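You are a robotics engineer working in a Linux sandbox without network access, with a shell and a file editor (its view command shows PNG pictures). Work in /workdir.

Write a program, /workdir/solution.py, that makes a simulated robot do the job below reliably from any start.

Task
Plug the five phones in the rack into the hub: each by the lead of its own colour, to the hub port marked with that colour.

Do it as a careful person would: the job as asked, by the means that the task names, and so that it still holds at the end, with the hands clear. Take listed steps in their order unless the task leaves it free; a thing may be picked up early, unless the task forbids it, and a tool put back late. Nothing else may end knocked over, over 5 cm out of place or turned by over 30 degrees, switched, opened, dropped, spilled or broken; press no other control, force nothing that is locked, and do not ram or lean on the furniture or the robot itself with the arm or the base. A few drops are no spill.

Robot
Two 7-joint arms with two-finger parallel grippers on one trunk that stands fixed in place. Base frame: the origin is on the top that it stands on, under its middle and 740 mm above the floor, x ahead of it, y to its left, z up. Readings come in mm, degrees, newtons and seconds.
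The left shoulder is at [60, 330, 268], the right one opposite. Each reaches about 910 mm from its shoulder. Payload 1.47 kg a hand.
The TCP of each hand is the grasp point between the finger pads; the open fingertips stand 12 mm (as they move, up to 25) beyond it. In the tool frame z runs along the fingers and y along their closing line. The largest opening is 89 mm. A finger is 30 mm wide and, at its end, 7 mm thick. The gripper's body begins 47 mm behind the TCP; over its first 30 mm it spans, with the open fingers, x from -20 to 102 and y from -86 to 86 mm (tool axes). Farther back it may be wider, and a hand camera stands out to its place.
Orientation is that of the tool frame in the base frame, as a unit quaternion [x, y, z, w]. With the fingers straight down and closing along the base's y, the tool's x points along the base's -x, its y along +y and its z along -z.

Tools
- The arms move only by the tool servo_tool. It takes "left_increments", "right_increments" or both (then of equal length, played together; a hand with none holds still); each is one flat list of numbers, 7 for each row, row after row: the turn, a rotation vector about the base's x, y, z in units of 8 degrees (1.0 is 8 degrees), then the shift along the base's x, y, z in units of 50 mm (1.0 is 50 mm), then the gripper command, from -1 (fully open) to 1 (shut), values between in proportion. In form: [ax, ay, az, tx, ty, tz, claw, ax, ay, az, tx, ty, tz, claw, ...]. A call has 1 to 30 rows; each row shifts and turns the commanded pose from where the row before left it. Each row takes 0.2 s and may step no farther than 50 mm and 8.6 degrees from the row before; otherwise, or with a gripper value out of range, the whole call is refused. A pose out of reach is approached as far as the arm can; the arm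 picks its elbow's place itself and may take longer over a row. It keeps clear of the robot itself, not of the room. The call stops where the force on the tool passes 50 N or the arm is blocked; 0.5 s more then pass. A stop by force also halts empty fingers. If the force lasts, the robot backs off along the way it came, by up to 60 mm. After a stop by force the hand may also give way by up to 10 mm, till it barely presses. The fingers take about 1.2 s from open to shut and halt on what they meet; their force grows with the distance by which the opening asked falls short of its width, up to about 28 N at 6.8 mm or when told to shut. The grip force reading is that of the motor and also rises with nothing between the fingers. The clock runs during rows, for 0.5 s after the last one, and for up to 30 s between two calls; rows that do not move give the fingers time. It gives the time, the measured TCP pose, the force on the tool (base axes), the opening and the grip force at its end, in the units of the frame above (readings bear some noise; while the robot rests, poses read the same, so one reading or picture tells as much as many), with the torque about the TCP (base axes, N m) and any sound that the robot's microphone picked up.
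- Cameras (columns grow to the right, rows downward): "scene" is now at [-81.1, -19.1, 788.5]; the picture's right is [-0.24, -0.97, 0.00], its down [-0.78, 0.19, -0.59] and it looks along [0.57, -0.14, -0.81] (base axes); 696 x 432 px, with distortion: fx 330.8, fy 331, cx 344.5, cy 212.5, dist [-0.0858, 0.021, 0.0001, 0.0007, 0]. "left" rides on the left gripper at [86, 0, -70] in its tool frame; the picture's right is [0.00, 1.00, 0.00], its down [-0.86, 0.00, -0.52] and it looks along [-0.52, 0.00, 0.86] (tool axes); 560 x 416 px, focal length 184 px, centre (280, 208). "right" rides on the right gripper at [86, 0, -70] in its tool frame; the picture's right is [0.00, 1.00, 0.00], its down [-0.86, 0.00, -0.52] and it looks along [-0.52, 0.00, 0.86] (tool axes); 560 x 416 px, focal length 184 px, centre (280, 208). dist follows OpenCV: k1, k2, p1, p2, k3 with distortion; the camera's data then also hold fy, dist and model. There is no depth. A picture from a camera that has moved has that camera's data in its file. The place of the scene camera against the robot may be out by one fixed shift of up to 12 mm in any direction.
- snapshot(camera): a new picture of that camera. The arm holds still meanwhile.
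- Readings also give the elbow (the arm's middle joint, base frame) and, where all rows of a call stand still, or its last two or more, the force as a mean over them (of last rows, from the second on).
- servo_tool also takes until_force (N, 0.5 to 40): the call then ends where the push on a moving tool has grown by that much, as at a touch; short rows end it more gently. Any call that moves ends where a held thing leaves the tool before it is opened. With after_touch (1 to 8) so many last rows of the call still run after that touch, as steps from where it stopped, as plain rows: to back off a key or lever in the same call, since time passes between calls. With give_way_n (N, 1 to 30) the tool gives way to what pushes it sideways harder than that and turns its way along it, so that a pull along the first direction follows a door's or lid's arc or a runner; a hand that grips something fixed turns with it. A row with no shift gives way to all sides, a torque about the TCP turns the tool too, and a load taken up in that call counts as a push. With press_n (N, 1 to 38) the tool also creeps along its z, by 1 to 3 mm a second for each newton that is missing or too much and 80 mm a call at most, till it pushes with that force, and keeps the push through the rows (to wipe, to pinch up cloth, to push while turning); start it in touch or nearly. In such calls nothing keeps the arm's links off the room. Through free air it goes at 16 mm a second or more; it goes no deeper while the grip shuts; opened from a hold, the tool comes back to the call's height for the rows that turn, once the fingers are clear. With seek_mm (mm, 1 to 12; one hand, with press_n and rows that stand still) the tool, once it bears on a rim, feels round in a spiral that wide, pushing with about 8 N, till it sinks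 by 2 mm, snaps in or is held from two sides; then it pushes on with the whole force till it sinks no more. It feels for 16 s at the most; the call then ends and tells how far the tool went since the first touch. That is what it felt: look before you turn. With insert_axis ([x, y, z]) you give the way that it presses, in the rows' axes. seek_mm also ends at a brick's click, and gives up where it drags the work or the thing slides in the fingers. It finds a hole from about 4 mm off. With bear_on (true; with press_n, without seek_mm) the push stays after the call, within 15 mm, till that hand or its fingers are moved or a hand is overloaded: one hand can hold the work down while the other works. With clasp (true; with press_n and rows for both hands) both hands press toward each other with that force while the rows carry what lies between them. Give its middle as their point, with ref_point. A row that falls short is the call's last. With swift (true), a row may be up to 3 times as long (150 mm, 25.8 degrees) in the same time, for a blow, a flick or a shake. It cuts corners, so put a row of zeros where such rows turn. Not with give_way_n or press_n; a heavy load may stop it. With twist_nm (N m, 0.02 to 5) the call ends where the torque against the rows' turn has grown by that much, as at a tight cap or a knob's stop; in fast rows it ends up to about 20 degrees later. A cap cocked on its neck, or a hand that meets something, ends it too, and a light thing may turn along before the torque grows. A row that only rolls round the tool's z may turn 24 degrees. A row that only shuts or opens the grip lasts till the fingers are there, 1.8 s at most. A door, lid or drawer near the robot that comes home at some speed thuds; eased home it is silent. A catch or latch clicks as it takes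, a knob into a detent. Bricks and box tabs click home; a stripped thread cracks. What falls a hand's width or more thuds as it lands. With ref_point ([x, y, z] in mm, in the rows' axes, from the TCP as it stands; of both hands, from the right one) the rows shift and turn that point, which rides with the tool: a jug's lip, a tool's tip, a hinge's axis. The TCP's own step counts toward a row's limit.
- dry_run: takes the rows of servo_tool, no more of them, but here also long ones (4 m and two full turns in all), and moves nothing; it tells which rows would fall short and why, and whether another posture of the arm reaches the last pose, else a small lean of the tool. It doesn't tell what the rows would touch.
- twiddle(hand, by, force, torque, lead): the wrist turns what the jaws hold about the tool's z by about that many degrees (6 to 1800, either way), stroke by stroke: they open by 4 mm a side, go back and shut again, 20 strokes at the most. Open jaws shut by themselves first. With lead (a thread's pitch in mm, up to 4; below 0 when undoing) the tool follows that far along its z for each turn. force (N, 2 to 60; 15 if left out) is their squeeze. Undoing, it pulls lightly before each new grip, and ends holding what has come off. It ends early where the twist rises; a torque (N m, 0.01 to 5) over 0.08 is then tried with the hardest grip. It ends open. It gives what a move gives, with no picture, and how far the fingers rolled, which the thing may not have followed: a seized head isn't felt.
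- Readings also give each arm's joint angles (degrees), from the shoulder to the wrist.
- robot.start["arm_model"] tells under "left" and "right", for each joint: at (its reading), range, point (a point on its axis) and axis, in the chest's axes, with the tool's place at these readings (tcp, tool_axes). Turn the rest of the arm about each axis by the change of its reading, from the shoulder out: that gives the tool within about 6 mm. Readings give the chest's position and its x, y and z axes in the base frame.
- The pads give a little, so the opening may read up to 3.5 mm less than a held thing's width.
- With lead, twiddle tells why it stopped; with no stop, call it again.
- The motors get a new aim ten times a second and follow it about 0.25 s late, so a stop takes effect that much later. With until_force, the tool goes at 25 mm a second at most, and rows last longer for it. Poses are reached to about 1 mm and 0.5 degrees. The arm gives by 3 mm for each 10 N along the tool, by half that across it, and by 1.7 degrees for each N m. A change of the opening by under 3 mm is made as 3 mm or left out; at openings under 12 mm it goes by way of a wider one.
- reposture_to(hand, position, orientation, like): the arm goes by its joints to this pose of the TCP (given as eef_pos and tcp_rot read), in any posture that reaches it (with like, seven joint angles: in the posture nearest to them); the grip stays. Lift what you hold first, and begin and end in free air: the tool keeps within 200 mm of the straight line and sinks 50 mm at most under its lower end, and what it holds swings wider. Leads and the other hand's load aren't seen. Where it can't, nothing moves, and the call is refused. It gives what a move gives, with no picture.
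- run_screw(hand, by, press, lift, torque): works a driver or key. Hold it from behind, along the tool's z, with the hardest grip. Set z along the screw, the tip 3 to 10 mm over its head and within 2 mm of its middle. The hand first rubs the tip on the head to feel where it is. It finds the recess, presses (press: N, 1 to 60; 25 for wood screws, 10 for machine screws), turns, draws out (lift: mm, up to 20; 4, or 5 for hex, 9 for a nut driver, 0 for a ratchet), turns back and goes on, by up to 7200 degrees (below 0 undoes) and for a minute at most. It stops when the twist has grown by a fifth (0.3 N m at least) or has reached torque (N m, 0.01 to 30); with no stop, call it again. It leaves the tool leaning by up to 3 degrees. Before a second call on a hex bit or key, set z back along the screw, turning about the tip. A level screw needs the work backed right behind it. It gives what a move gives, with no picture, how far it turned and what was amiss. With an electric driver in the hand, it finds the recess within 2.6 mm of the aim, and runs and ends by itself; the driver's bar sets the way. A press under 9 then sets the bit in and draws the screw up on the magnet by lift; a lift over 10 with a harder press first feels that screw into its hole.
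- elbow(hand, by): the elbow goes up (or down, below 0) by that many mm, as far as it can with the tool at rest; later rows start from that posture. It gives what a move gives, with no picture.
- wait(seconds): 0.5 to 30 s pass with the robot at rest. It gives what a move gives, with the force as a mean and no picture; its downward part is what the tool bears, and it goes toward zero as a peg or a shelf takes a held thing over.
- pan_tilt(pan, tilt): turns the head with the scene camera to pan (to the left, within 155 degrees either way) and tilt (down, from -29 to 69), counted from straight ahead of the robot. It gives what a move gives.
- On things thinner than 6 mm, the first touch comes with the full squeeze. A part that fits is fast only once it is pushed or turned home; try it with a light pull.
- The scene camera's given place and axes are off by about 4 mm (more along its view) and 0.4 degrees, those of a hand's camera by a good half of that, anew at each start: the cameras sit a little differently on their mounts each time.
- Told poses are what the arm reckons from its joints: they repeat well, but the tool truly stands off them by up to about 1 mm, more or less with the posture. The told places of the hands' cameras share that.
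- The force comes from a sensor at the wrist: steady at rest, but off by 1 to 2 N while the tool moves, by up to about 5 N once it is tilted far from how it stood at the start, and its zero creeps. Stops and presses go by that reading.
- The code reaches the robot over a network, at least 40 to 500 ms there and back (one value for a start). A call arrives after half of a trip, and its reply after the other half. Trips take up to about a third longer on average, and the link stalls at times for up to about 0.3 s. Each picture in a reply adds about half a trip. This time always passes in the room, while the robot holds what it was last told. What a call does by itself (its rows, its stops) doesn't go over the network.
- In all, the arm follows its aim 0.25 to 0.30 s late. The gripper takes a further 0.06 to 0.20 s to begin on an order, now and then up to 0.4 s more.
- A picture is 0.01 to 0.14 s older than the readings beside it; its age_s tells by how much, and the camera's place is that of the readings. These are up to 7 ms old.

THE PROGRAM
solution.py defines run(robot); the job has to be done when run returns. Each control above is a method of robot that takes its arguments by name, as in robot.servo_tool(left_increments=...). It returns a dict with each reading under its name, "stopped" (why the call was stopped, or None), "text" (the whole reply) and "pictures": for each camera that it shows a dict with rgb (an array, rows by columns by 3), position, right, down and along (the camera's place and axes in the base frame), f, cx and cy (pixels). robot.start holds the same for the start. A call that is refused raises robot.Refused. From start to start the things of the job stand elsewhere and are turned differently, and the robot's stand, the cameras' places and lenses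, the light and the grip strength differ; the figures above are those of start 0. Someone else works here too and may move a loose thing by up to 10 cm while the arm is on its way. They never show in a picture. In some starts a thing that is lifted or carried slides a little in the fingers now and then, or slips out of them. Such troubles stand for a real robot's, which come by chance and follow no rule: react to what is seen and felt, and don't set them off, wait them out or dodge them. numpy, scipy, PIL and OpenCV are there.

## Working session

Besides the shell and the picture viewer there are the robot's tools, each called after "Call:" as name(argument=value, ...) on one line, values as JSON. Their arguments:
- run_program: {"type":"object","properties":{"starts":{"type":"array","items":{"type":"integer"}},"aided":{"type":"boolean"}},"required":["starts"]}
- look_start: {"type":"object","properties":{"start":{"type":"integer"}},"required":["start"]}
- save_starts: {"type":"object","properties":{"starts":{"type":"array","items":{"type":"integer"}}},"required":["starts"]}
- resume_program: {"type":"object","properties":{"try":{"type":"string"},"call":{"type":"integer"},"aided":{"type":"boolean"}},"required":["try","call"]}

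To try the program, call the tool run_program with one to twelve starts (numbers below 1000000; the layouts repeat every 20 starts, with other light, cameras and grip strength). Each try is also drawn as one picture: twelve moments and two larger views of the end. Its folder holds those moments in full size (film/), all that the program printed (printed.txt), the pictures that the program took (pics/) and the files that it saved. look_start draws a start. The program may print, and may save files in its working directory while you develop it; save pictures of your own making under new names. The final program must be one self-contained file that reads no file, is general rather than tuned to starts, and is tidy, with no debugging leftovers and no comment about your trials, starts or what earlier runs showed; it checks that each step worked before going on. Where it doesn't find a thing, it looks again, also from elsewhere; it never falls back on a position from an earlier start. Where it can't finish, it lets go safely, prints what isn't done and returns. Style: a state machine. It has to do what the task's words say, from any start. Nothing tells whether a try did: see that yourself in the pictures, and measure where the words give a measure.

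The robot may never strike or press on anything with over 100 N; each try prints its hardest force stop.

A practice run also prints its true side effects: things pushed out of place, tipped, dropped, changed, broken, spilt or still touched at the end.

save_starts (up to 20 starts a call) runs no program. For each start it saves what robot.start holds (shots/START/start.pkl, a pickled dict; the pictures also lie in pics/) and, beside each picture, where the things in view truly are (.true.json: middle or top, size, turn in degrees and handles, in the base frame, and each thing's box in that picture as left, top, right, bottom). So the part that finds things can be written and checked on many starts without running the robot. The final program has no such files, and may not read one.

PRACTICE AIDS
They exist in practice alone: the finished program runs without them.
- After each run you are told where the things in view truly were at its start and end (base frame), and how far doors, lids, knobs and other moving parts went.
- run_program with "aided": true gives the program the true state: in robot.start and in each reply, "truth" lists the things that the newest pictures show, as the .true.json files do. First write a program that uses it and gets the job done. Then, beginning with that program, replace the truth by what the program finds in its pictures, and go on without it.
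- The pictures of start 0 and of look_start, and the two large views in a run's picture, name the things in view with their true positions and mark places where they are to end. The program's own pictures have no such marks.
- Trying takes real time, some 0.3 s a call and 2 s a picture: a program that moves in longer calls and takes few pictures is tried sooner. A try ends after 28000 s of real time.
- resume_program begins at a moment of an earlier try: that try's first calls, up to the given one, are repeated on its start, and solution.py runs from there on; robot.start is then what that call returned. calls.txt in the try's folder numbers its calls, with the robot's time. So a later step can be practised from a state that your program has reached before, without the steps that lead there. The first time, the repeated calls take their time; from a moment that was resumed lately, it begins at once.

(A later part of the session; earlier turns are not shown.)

View /workdir/tmp/a.png

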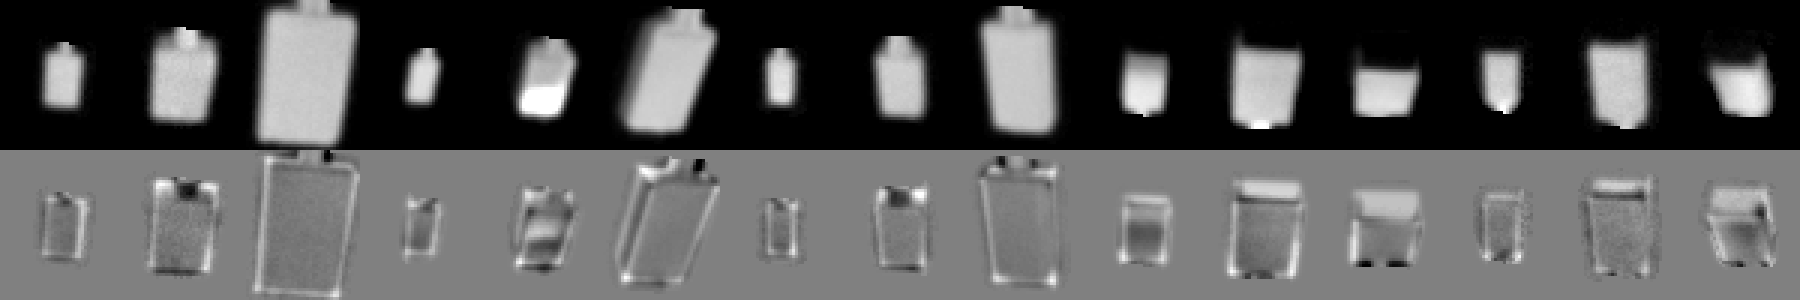

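```bash
cd /workdir; ls; ls dev dev/src runs; cat dev/build.sh
```

```text
dev
pics
runs
shots
solution.py
start0
tmp
dev:
base.py
build.sh
e1.py
e2.py
e3.py
e4.py
e5.py
e6.py
e7.py
e8.py
last.sh
mont.py
sol.py
src
t1.py
util.py

dev/src:
10_geometry.py
20_picture.py
40_plug.py

runs:
002_start1
003_start0
004_start3
005_start3
006_start3
007_start3
008_start3
009_start3
010_start3
#!/bin/bash
cd /workdir; cat dev/src/*.py > dev/sol.py
if [ "$1" = dev ]; then cat dev/sol.py dev/hooks.py $2 > solution.py; elif [ "$1" = final ]; then cp dev/sol.py solution.py; fi
```

```bash
cd /workdir; cat dev/src/10_geometry.py dev/src/20_picture.py dev/src/40_plug.py
```

```text
"""Plugs the five phones in the rack into the hub, each by the lead of its colour.

Each lead is done in two jobs: its flat plug goes into the hub, then its small
plug goes into the phone. A state machine takes every job through finding,
gripping, carrying, aiming, pushing home and checking. Units: mm, degrees, N.

Rack axes: a points out of the sockets, b to the left along the rack, z up; the
origin is on the table under the hub's middle. Plug axes: x runs from the tip to
the cable, z is up; the origin is the middle of the plastic body.
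"""
from dataclasses import dataclass, field

import cv2
import numpy as np
from scipy.optimize import least_squares
from scipy.spatial.transform import Rotation

UP = np.array([0.0, 0.0, 1.0])
FLAT = np.array([1.0, 1.0, 0.0])
HUES = {"red": 0.0, "yellow": 48.0, "green": 127.0, "blue": 220.0, "purple": 273.0}

PORT_SLOTS = (-104.0, -52.0, 0.0, 52.0, 104.0)
PHONE_SLOTS = (-176.0, -88.0, 0.0, 88.0, 176.0)
HUB_FRONT, HUB_TOP, PORT_HEIGHT = 35.0, 104.0, 88.0
PHONE_FRONT, PHONE_TOP, SOCKET_HEIGHT = 116.0, 56.0, 49.0
MARK_MIDDLE, MARK_HALF = 21.0, (12.0, 18.0)
RACK_BACK, RACK_FRONT, RACK_HALF_WIDTH = -45.0, 135.0, 246.0


@dataclass(frozen=True)
class Kind:
    """One of a lead's two plugs: the size of its body and the length of its tip."""
    name: str
    length: float
    width: float
    height: float
    tip: float


FLAT_PLUG = Kind("flat", 23.0, 16.0, 8.4, 10.0)
SMALL_PLUG = Kind("small", 21.0, 12.0, 7.6, 7.0)


def wrap(angle):
    return (angle + 180.0) % 360.0 - 180.0


def turned(yaw, pitch=0.0, roll=0.0):
    """Rotation matrix; a positive pitch raises the x axis."""
    return Rotation.from_euler("ZYX", [yaw, -pitch, roll], degrees=True).as_matrix()


def angles_of(rotation):
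    yaw, pitch, roll = Rotation.from_matrix(rotation).as_euler("ZYX", degrees=True)
    return np.array([yaw, -pitch, roll])


def heading(yaw):
    return np.array([np.cos(np.radians(yaw)), np.sin(np.radians(yaw)), 0.0])


def bearing(vector):
    return float(np.degrees(np.arctan2(vector[1], vector[0])))


def rectangle(middle, half_u, half_v):
    middle, half_u, half_v = (np.asarray(v, float) for v in (middle, half_u, half_v))
    return np.array([middle - half_u - half_v, middle + half_u - half_v,
                     middle + half_u + half_v, middle - half_u + half_v])


@dataclass
class Pose:
    pos: np.ndarray
    rot: np.ndarray

    def to_world(self, local):
        return np.asarray(local, float) @ self.rot.T + self.pos

    def to_local(self, world):
        return (np.asarray(world, float) - self.pos) @ self.rot

    def carrying(self, inner):
        return Pose(self.to_world(inner.pos), self.rot @ inner.rot)

    def relative(self, other):
        return Pose(self.to_local(other.pos), self.rot.T @ other.rot)

    @property
    def yaw(self):
        return bearing(self.rot[:, 0])


# ------------------------------------------------------------------ pictures

class Picture:
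    """A white-balanced picture with its camera, corrected by the camera's mount."""

    def __init__(self, data, mount=None):
        self.data = data
        self.mount = np.zeros(6) if mount is None else mount
        axes = np.column_stack([data["right"], data["down"], data["along"]])
        self.told = Pose(np.array(data["position"], float), Rotation.from_matrix(axes).as_matrix())
        rgb = np.asarray(data["rgb"], np.float32)
        light = rgb.mean(2)
        plain = (np.ptp(rgb, axis=2) < 0.3 * light) & (rgb.max(2) < 250)
        bright = plain & (light >= np.percentile(light[plain], 55))
        self.rgb = rgb * (200.0 / np.median(rgb[bright], axis=0))
        red, green, blue = self.rgb.transpose(2, 0, 1)
        self.chroma = np.dstack([red - (green + blue) / 2, (green - blue) * np.sqrt(0.75)])
        self.shape = light.shape
        self._tints = {}

    def camera(self, mount=None):
        mount = self.mount if mount is None else mount
        return self.told.carrying(Pose(mount[:3], Rotation.from_rotvec(mount[3:], degrees=True).as_matrix()))

    def project(self, points, camera=None):
        """Pixel places (column, row) of points in the base frame."""
        local = (camera or self.camera()).to_local(points)
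        depth = np.maximum(local[..., 2], 1e-3)
        x, y = np.clip(local[..., 0] / depth, -9, 9), np.clip(local[..., 1] / depth, -9, 9)
        if "dist" in self.data:
            k1, k2, p1, p2, k3 = self.data["dist"]
            r2 = x * x + y * y
            gain = 1 + r2 * (k1 + r2 * (k2 + r2 * k3))
            x, y = (x * gain + 2 * p1 * x * y + p2 * (r2 + 2 * x * x),
                    y * gain + 2 * p2 * x * y + p1 * (r2 + 2 * y * y))
        focal = self.data["f"]
        return np.stack([self.data["cx"] - 0.5 + focal * x,
                         self.data["cy"] - 0.5 + self.data.get("fy", focal) * y], -1)

    def holds(self, pixels, margin=2):
        return ((pixels >= margin) & (pixels < np.array(self.shape[::-1]) - margin)).all(-1)

    def tint(self, colour):
        """How much of the colour each pixel holds; greys and other colours give nothing."""
        if colour not in self._tints:
            hue = heading(HUES[colour])
            along = self.chroma @ hue[:2].astype(np.float32)
            across = np.abs(self.chroma @ np.array([-hue[1], hue[0]], np.float32))
            self._tints[colour] = np.maximum(along - 3.0 * np.maximum(across - 0.25 * along - 3.0, 0), 0)
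        return self._tints[colour]

    def share(self, colour):
        """The colour's cover of each pixel, from 0 to 1, evened out over light and shade."""
        tint = cv2.GaussianBlur(self.tint(colour), (0, 0), 0.6)
        level = cv2.GaussianBlur(cv2.dilate(tint, np.ones((5, 5))), (0, 0), 1.0)
        floor = 45.0 if colour == "yellow" else 24.0
        return np.clip(2.0 * tint / np.maximum(level, floor) - 0.6, 0, 1)

    def sample(self, image, points):
        """The image's values where these points (rows by columns by 3) appear."""
        pixels = self.project(points).astype(np.float32)
        return cv2.remap(image, pixels[..., 0], pixels[..., 1], cv2.INTER_LINEAR)

    def outline(self, points, grow=0):
        """A mask of the points' convex outline."""
        mask = np.zeros(self.shape, np.uint8)
        hull = cv2.convexHull(np.round(self.project(points)).astype(np.int32))
        cv2.fillConvexPoly(mask, hull, 1)
        if grow:
            mask = cv2.dilate(mask, cv2.getStructuringElement(cv2.MORPH_ELLIPSE, (2 * grow + 1,) * 2))
        return mask.astype(bool)


def ground_grid(low, high, step, height):
    """Level points between two corners; rows run along x, columns along y."""
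    x, y = np.meshgrid(np.arange(low[0], high[0], step), np.arange(low[1], high[1], step), indexing="ij")
    return np.dstack([x, y, np.full_like(x, height)])


def cover(quad, pixels, blur=1.15):
    """How much of each pixel a convex four-cornered face covers in a soft picture."""
    sides = np.roll(quad, -1, axis=0) - quad
    sense = np.sign(sides[0, 0] * sides[1, 1] - sides[0, 1] * sides[1, 0])
    inward = sense * sides[:, ::-1] * (-1, 1) / (np.linalg.norm(sides, axis=1, keepdims=True) + 1e-9)
    inside = np.tanh((pixels @ inward.T - (quad * inward).sum(1)) / blur) / 2
    return np.maximum(inside[:, 0] + inside[:, 2], 0) * np.maximum(inside[:, 1] + inside[:, 3], 0)


def pixels_of(mask):
    return np.column_stack([columns, rows]).astype(float)


def shade(layers, values):
    """The mix of the layers that is nearest to the values; their strengths stay alike."""
    total = layers.sum(1)
    level = max(total @ values / (total @ total + 1e-6), 1.0)
    pull = 1.5 * np.eye(layers.shape[1])
    strengths = np.linalg.solve(layers.T @ layers + pull, layers.T @ values + pull.diagonal() * level)
    return layers @ np.maximum(strengths, 0.35 * level), level


# --------------------------------------------------------------------- plugs

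RELIEF_LENGTH, RELIEF_RADIUS, CABLE_RADIUS = 8.0, 2.6, 1.8


def plug_corners(kind):
    signs = np.array([[x, y, z] for x in (-1, 1) for y in (-1, 1) for z in (-1, 1)])
    return signs * (kind.length, kind.width, kind.height) / 2


class PlugView:
    """The pixels around a plug in one picture, and how far a pose is from explaining them."""

    def __init__(self, picture, colour, kind, pose, hidden=None, margin=4):
        self.picture, self.kind, self.camera = picture, kind, picture.camera()
        near = picture.outline(pose.to_world(plug_corners(kind)), margin)
        near &= ~picture.outline(pose.to_world(plug_corners(kind) * (0.6, 0.9, 0.8) + (kind.length * 0.8 + 6, 0, 0))) \
            | picture.outline(pose.to_world(plug_corners(kind)), 1)
        if hidden is not None:
            near &= ~hidden
        self.pixels, self.values = pixels_of(near), picture.tint(colour)[near].astype(float)
        self.level = max(np.percentile(self.values, 80), 15.0) if len(self.values) else 15.0

    def layers(self, pose):
        """One layer for each half of each face of the body, and one for the strain relief."""
        half = np.array([self.kind.length, self.kind.width, self.kind.height]) / 2
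        eye, spans = pose.to_local(self.camera.pos), np.diag(half)

        def shown(points):
            return self.picture.project(pose.to_world(points), self.camera)

        front, back = shown([-spans[0], spans[0]])
        rearward = np.clip((self.pixels - front) @ (back - front) / ((back - front) @ (back - front) + 1.0), 0, 1)
        layers = []
        for axis in range(3):
            face = rectangle(np.sign(eye[axis]) * spans[axis], spans[axis - 1], spans[axis - 2])
            layer = cover(shown(face), self.pixels) * (abs(eye[axis]) > half[axis])
            layers += [layer] if axis == 0 else [layer * rearward, layer * (1 - rearward)]
        across = np.cross(eye, (1.0, 0.0, 0.0))
        across *= 0.9 * RELIEF_RADIUS / (np.linalg.norm(across) + 1e-9)
        relief = rectangle((half[0] + RELIEF_LENGTH - 1, 0, 0), (RELIEF_LENGTH, 0, 0), across)
        layers.append(cover(shown(relief), self.pixels) * np.clip(1 - sum(layers), 0, 1))
        return np.column_stack(layers)

    def misfit(self, pose):
        if len(self.values) < 20:
            return np.zeros(0)
        return (shade(self.layers(pose), self.values)[0] - self.values) / self.level


@dataclass
class Sighting:
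    """A plug's pose as fitted to pictures; misfit is the mean error as a share of its colour."""
    kind: Kind
    pose: Pose
    misfit: float


def fit_plug(pictures, colour, kind, guess, spread, hidden=None, margins=(6, 3)):
    """Fits the plug's box to the pictures. spread: trust in the guess's x, y, z, yaw, pitch, roll."""
    start, spread = angles_of(guess.rot), np.asarray(spread, float)
    level_axes = turned(start[0])
    change = np.zeros(6)

    def pose_at(change):
        return Pose(guess.pos + level_axes @ change[:3], turned(*(start + change[3:])))

    def errors(change):
        pose = pose_at(change)
        return np.concatenate([view.misfit(pose) for view in views] + [0.25 * change / spread])

    for margin in margins:
        views = [PlugView(picture, colour, kind, pose_at(change), None if hidden is None else hidden[i], margin)
                 for i, picture in enumerate(pictures)]
        change = least_squares(errors, change, loss="soft_l1", f_scale=0.2, x_scale=[1, 1, 1, 5, 5, 8],
                               diff_step=None, max_nfev=15, ftol=1e-3, xtol=1e-3).x
    pose = pose_at(change)
    misfits = [np.sqrt(np.mean(view.misfit(pose) ** 2)) if view.level > 15.0 and len(view.values) >= 20 else 1.0
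               for view in views]
    return Sighting(kind, pose, float(np.mean(misfits)))
```

```bash
cd /workdir; cat dev/e8.py; cat dev/util.py dev/t1.py dev/mont.py
```

```text
import numpy as np
from scipy.spatial.transform import Rotation as Rot
np.set_printoptions(precision=1, suppress=True)
UP = np.array([0., 0., 1.])
def rz(d): return Rot.from_euler('z', d, degrees=True).as_matrix()
def down(yaw, pitch=0.): return rz(yaw) @ np.diag([1., -1., -1.]) @ Rot.from_euler('y', -pitch, degrees=True).as_matrix()
def wrap(d): return (d+180) % 360-180
class Arm:
    def __init__(s, robot, name):
        s.robot, s.name, s.claw = robot, name, -1.
        s.sign = 1 if name == 'left' else -1
        s.read(robot.start)
    def read(s, r):
        n = s.name
        s.pos = np.array(r[n+'_eef_pos']); s.rot = Rot.from_quat(r[n+'_tcp_rot']).as_matrix()
        s.force = np.array(r[n+'_force']); s.opening = r[n+'_opening']; s.q = np.array(r[n+'_joint angles']); s.stopped = r['stopped']; s.heard = r.get('heard'); s.t = r['t']
    def phi(s, p): return np.degrees(np.arctan2(p[1]-330*s.sign, p[0]-60))
    @property
    def yaw(s):
        y = np.degrees(np.arctan2(s.rot[1, 0], s.rot[0, 0])); g = s.phi(s.pos)+s.sign*s.q[6]
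        return g+wrap(y-g)
    def play(s, rows, **kw):
        for i in range(0, len(rows), 30):
            s.read(s.robot.servo_tool(**{s.name+'_increments': [float(v) for r in rows[i:i+30] for v in list(r)+[s.claw]]}, **kw))
            if s.stopped: break
    def go(s, *way, step=40., turn=8., **kw):
        p0, R0, y0, rows = s.pos, s.rot, s.yaw, []
        for w in way:
            p, y = np.array(w[0], float), w[1]; pitch = w[2] if len(w) > 2 else 0
            n = max(1, int(np.ceil(max(np.linalg.norm(p-p0)/step, (abs(y-y0)+abs(pitch))/turn))))
            E = Rot.from_matrix(down(y0).T @ R0).as_rotvec(); E1 = Rot.from_matrix(down(y).T @ down(y, pitch)).as_rotvec()
            for k in range(1, n+1):
                R = down(y0+(y-y0)*k/n) @ Rot.from_rotvec(E+(E1-E)*k/n).as_matrix()
                rows.append(list(Rot.from_matrix(R @ R0.T).as_rotvec(degrees=True)/8)+list((p-p0)/n/50)); R0 = R
            p0, y0 = p, y
        s.play(rows, **kw)
    def shift(s, d, step=40., **kw):
        n = max(1, int(np.ceil(np.linalg.norm(d)/step))); s.play([[0, 0, 0]+list(np.array(d)/n/50)]*n, **kw)
    def settle(s, p):
        for k in range(3):
            if np.abs(p-s.pos).max() < .4: break
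            s.shift((p-s.pos)*.9)
    def grip(s, mm):
        s.claw = float(np.clip(1-2*mm/88.8, -1, 1)); s.play([[0]*6])
    def show(s, tag): print(f'{s.t:.0f} {tag} {s.name[0]}', s.pos, f'yaw {s.yaw:.0f}', 'q', s.q.round().astype(int), 'F', s.force, s.opening, (s.stopped or '')[-40:])
def run(robot):
    T = {t['name']: t for t in robot.start['truth']}
    def see(cam):
        T.update({t['name']: t for t in robot.snapshot(camera=cam)['truth']})
    if 'flashing hub' in T: hub = np.array(T['flashing hub']['centre'])*[1, 1, 0]; ry = T['flashing hub']['yaw']-90
    Q = rz(ry); H = lambda a, b, z: hub+Q @ np.array([a, b, z])
    L, R = Arm(robot, 'left'), Arm(robot, 'right')
    park = {'left': [330, 330, 300], 'right': [350, -400, 300]}
    L.go((park['left'], 0)); R.go((park['right'], 0))
    def tell(c): print('   ', [(n[-10:-5], T[n]['centre'], T[n]['yaw']-90, T[n]['tilt']) for n in T if c in n and 'plug' in n])
    def pick(A, name, yawhint):
        t = T[name]; p = np.array(t['centre']); hd = yawhint+wrap(t['yaw']-90-yawhint)
        u = rz(hd)[:, 0]; g = p+(10.5 if 'flat' in name else 10)*u
        A.claw = 1-2*28/88.8
        A.go((g*[1, 1, 0]+150*UP, hd)); see(A.name); A.show('over')
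        A.go((g+40*UP, hd), step=25); see(A.name); A.settle(g+40*UP)
        A.shift([0, 0, -25], step=2.5, until_force=3); A.show('touch')
        A.shift([0, 0, .5]); A.grip(0); see(A.name); A.show('shut')
        t = T[name]; tl = np.radians(90-t['tilt'])
        tip = np.array(t['centre'])+[0, 0, .3]+(16.5 if 'flat' in name else 14)*(-u*np.cos(tl)+UP*np.sin(tl))
        return A.rot.T @ (tip-A.pos), hd
    def insert(A, tip, hole, depth):
        P = hole-down(ry) @ tip; ea = Q[:, 0]
        A.go((P+15*ea, ry), step=15); see(A.name)
        for off in [(0, 0), (0, -1.4), (1.4, 0), (-1.4, 0), (0, 1.4), (1.4, -1.4), (-1.4, -1.4), (1.4, 1.4), (-1.4, 1.4)]:
            P1 = P+Q @ np.array([0, off[0], off[1]-.5])
            A.go((P1+3*ea, ry), step=6); A.settle(P1+3*ea); f0 = A.force
            A.shift(-5.5*ea, step=2); cmd = 2.5; log = []
            for k in range(20):
                F = Q.T @ (A.force-f0); d = Q.T @ (A.pos-P); log.append(f'{d} {F}')
                if A.heard or F[0] > 27 or (F[0] > 9 and d[0] > -2.2): break
                A.shift(Q @ np.array([-1.8, .3*F[1], .3*F[2]])); cmd += 1.8
            print('  probe', off, len(log), A.heard, ' | '.join(log[1::2] if not A.heard else log[-8:]))
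            A.shift(ea*max(0, F[0]/1.8-(0 if not A.heard else .5)))
            if d[0] < 1.5-depth: return True
    for c, pb, fb, hand, side in [('blue', 0, 88, L, 40), ('purple', 52, 176, L, 45), ('green', 104, 0, R, -50), ('yellow', -104, -88, R, -35), ('red', -52, -176, R, -45)]:
        print(c)
        far = abs(wrap(T[c+' flat plug']['yaw']-90)) > 90
        tip, hd = pick(R, c+' flat plug', 180 if far else 0)
        other = np.array(T[c+' small plug']['centre']); u = rz(hd)[:, 0]
        R.go((R.pos+40*UP, hd), (other*[1, 1, 0]-170*u+220*UP, hd), (other*[1, 1, 0]-90*u+300*UP, hd), step=25); see('right'); tell(c); R.show('lifted')
        v = rz(ry+side)[:, 0]; land = H(58, pb, 0)+225*v
        R.go((land-75*v+300*UP, ry+side), step=25); see('right'); see('scene'); tell(c)
        R.go((land-100*v+230*UP, ry+side), (land-170*v+160*UP, ry+side*.6), (H(80, pb, 125), ry), step=15, turn=5); see('right'); tell(c)
        insert(R, tip, H(35, pb, 88), 10)
        R.grip(28); R.go((R.pos+100*UP, ry), step=20); see('right'); tell(c)
        if hand is L: R.go((park['right'], 0))
        hand.go((hand.pos*[1, 1, 0]+220*UP, hand.yaw))
        tip, hd = pick(hand, c+' small plug', -180 if hand is L else 180)
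        sg = np.sign(hd)
        hand.go((hand.pos+45*UP, hd), (H(200, fb-sg*40, 72), ry), step=12, turn=6); see(hand.name); tell(c); hand.show('front')
        insert(hand, tip, H(115, fb, 49), 7)
        hand.grip(24); hand.go((hand.pos+130*UP, ry), step=20); see(hand.name); tell(c)
        if hand is L: L.go((park['left'], 0))
        else: R.go((R.pos*[1, 1, 0]+250*UP, 0))
        see('scene')
import json,cv2,numpy as np,glob
from scipy.spatial.transform import Rotation as Rot
def load(path):
    if path.endswith('.png'): path=path[:-4]
    d=json.load(open(path+'.json'))
    for k in ('position','right','down','along'): d[k]=np.array(d[k],float)
    d['rgb']=cv2.imread(path+'.png')[:,:,::-1].copy()
    return d
def proj(c,P):
    P=np.asarray(P,float)-c['position']
    z=P@c['along']; x=P@c['right']/z; y=P@c['down']/z
    if 'dist' in c:
        k1,k2,p1,p2,k3=c['dist']; r=x*x+y*y; g=1+k1*r+k2*r*r+k3*r**3
        x,y=x*g+2*p1*x*y+p2*(r+2*x*x),y*g+p1*(r+2*y*y)+2*p2*x*y
    return np.stack([c['cx']+c['f']*x,c['cy']+c.get('fy',c['f'])*y],-1)
def ray(c,uv):
    uv=np.asarray(uv,float)
    return c['along']+((uv[...,0]-c['cx'])/c['f'])[...,None]*c['right']+((uv[...,1]-c['cy'])/c['f'])[...,None]*c['down']
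def rect(c,o,eu,ev,ur,vr,s=4,grid=10,gamma=1.0):
    u=np.arange(ur[0],ur[1],1/s); v=np.arange(vr[0],vr[1],1/s)
    P=np.asarray(o,float)+u[None,:,None]*np.asarray(eu,float)+v[:,None,None]*np.asarray(ev,float)
    uv=(proj(c,P)-0.5).astype(np.float32)
    im=cv2.remap(c['rgb'],uv[...,0],uv[...,1],cv2.INTER_CUBIC)[:,:,::-1].copy()
    im=(255*(im/255.)**gamma).astype(np.uint8)
    if grid:
        for k in range(int(np.ceil(ur[0]/grid))*grid,int(ur[1]),grid):
            x=int((k-ur[0])*s); cv2.line(im,(x,0),(x,6),(0,255,255),1)
            if k%(2*grid)==0: cv2.putText(im,str(k),(x-8,16),0,0.33,(0,255,255),1)
        for k in range(int(np.ceil(vr[0]/grid))*grid,int(vr[1]),grid):
            y=int((k-vr[0])*s); cv2.line(im,(0,y),(6,y),(0,255,255),1); cv2.putText(im,str(k),(8,y+3),0,0.33,(0,255,255),1)
    return im
import sys,time; sys.path.insert(0,'/workdir/dev')
from util import load
from sol import *
np.set_printoptions(precision=1,suppress=True)
def P(run,n): return Picture(load(f'/workdir/runs/{run}/pics/{n}'))
def vis(pics,col,s):
    o=[]
    for p in pics:
        v=PlugView(p,col,s.kind,s.pose,None,3); a=np.zeros(p.shape); b=a.copy(); ij=v.pixels.astype(int)
        a[ij[:,1],ij[:,0]]=v.values/v.level; b[ij[:,1],ij[:,0]]=v.misfit(s.pose)
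        c=p.project(s.pose.pos).astype(int); sl=(slice(c[1]-25,c[1]+25),slice(c[0]-20,c[0]+20))
        o.append(np.vstack([a[sl]*200,128+b[sl]*300]))
    return cv2.resize(np.clip(np.hstack(o),0,255).astype(np.uint8),None,fx=3,fy=3,interpolation=0)
rows=[]
for col,k,c,hd,run,ns in [('purple',FLAT_PLUG,(357,-358,9.2),0,'004_start3',['029_right','031_right','034_right']),('red',SMALL_PLUG,(349,-396,9),0,'004_start3',['029_right','031_right','034_right']),('blue',SMALL_PLUG,(346,-320,9),0,'004_start3',['029_right','031_right','034_right']),('red',FLAT_PLUG,(633,-394,9.2),180,'004_start3',['038_right','040_right','042_right']),('purple',SMALL_PLUG,(642,-356,9),180,'004_start3',['038_right','040_right','042_right'])]:
    pics=[P(run,n) for n in ns]; t=Pose(np.array(c,float)+heading(hd)*k.tip/2,turned(hd))
    t0=time.time(); s=fit_plug(pics,col,k,Pose(t.pos+[2,-2,1],turned(hd+10)),[10,10,10,30,30,30])
    print(col,k.name,s.pose.pos-t.pos,angles_of(s.pose.rot),round(s.misfit,3),round(time.time()-t0,2))
    rows.append(vis(pics,col,s))
cv2.imwrite('/workdir/tmp/a.png',np.hstack(rows))
import sys,cv2,numpy as np
out=sys.argv[1]; cols=int(sys.argv[2]); sc=float(sys.argv[3]); fs=sys.argv[4:]
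ims=[cv2.imread(f) for f in fs]
h=max(i.shape[0] for i in ims); w=max(i.shape[1] for i in ims)
o=[]
for i,f in zip(ims,fs):
    c=np.zeros((h,w,3),np.uint8); c[:i.shape[0],:i.shape[1]]=i
    c=cv2.resize(c,None,fx=sc,fy=sc,interpolation=cv2.INTER_CUBIC if sc>1 else cv2.INTER_AREA)
    cv2.putText(c,f.split('/')[-1][:-4],(3,12),0,0.4,(0,255,255),1); o.append(c)
while len(o)%cols: o.append(np.zeros_like(o[0]))
cv2.imwrite(out,np.vstack([np.hstack(o[i:i+cols]) for i in range(0,len(o),cols)]))
```

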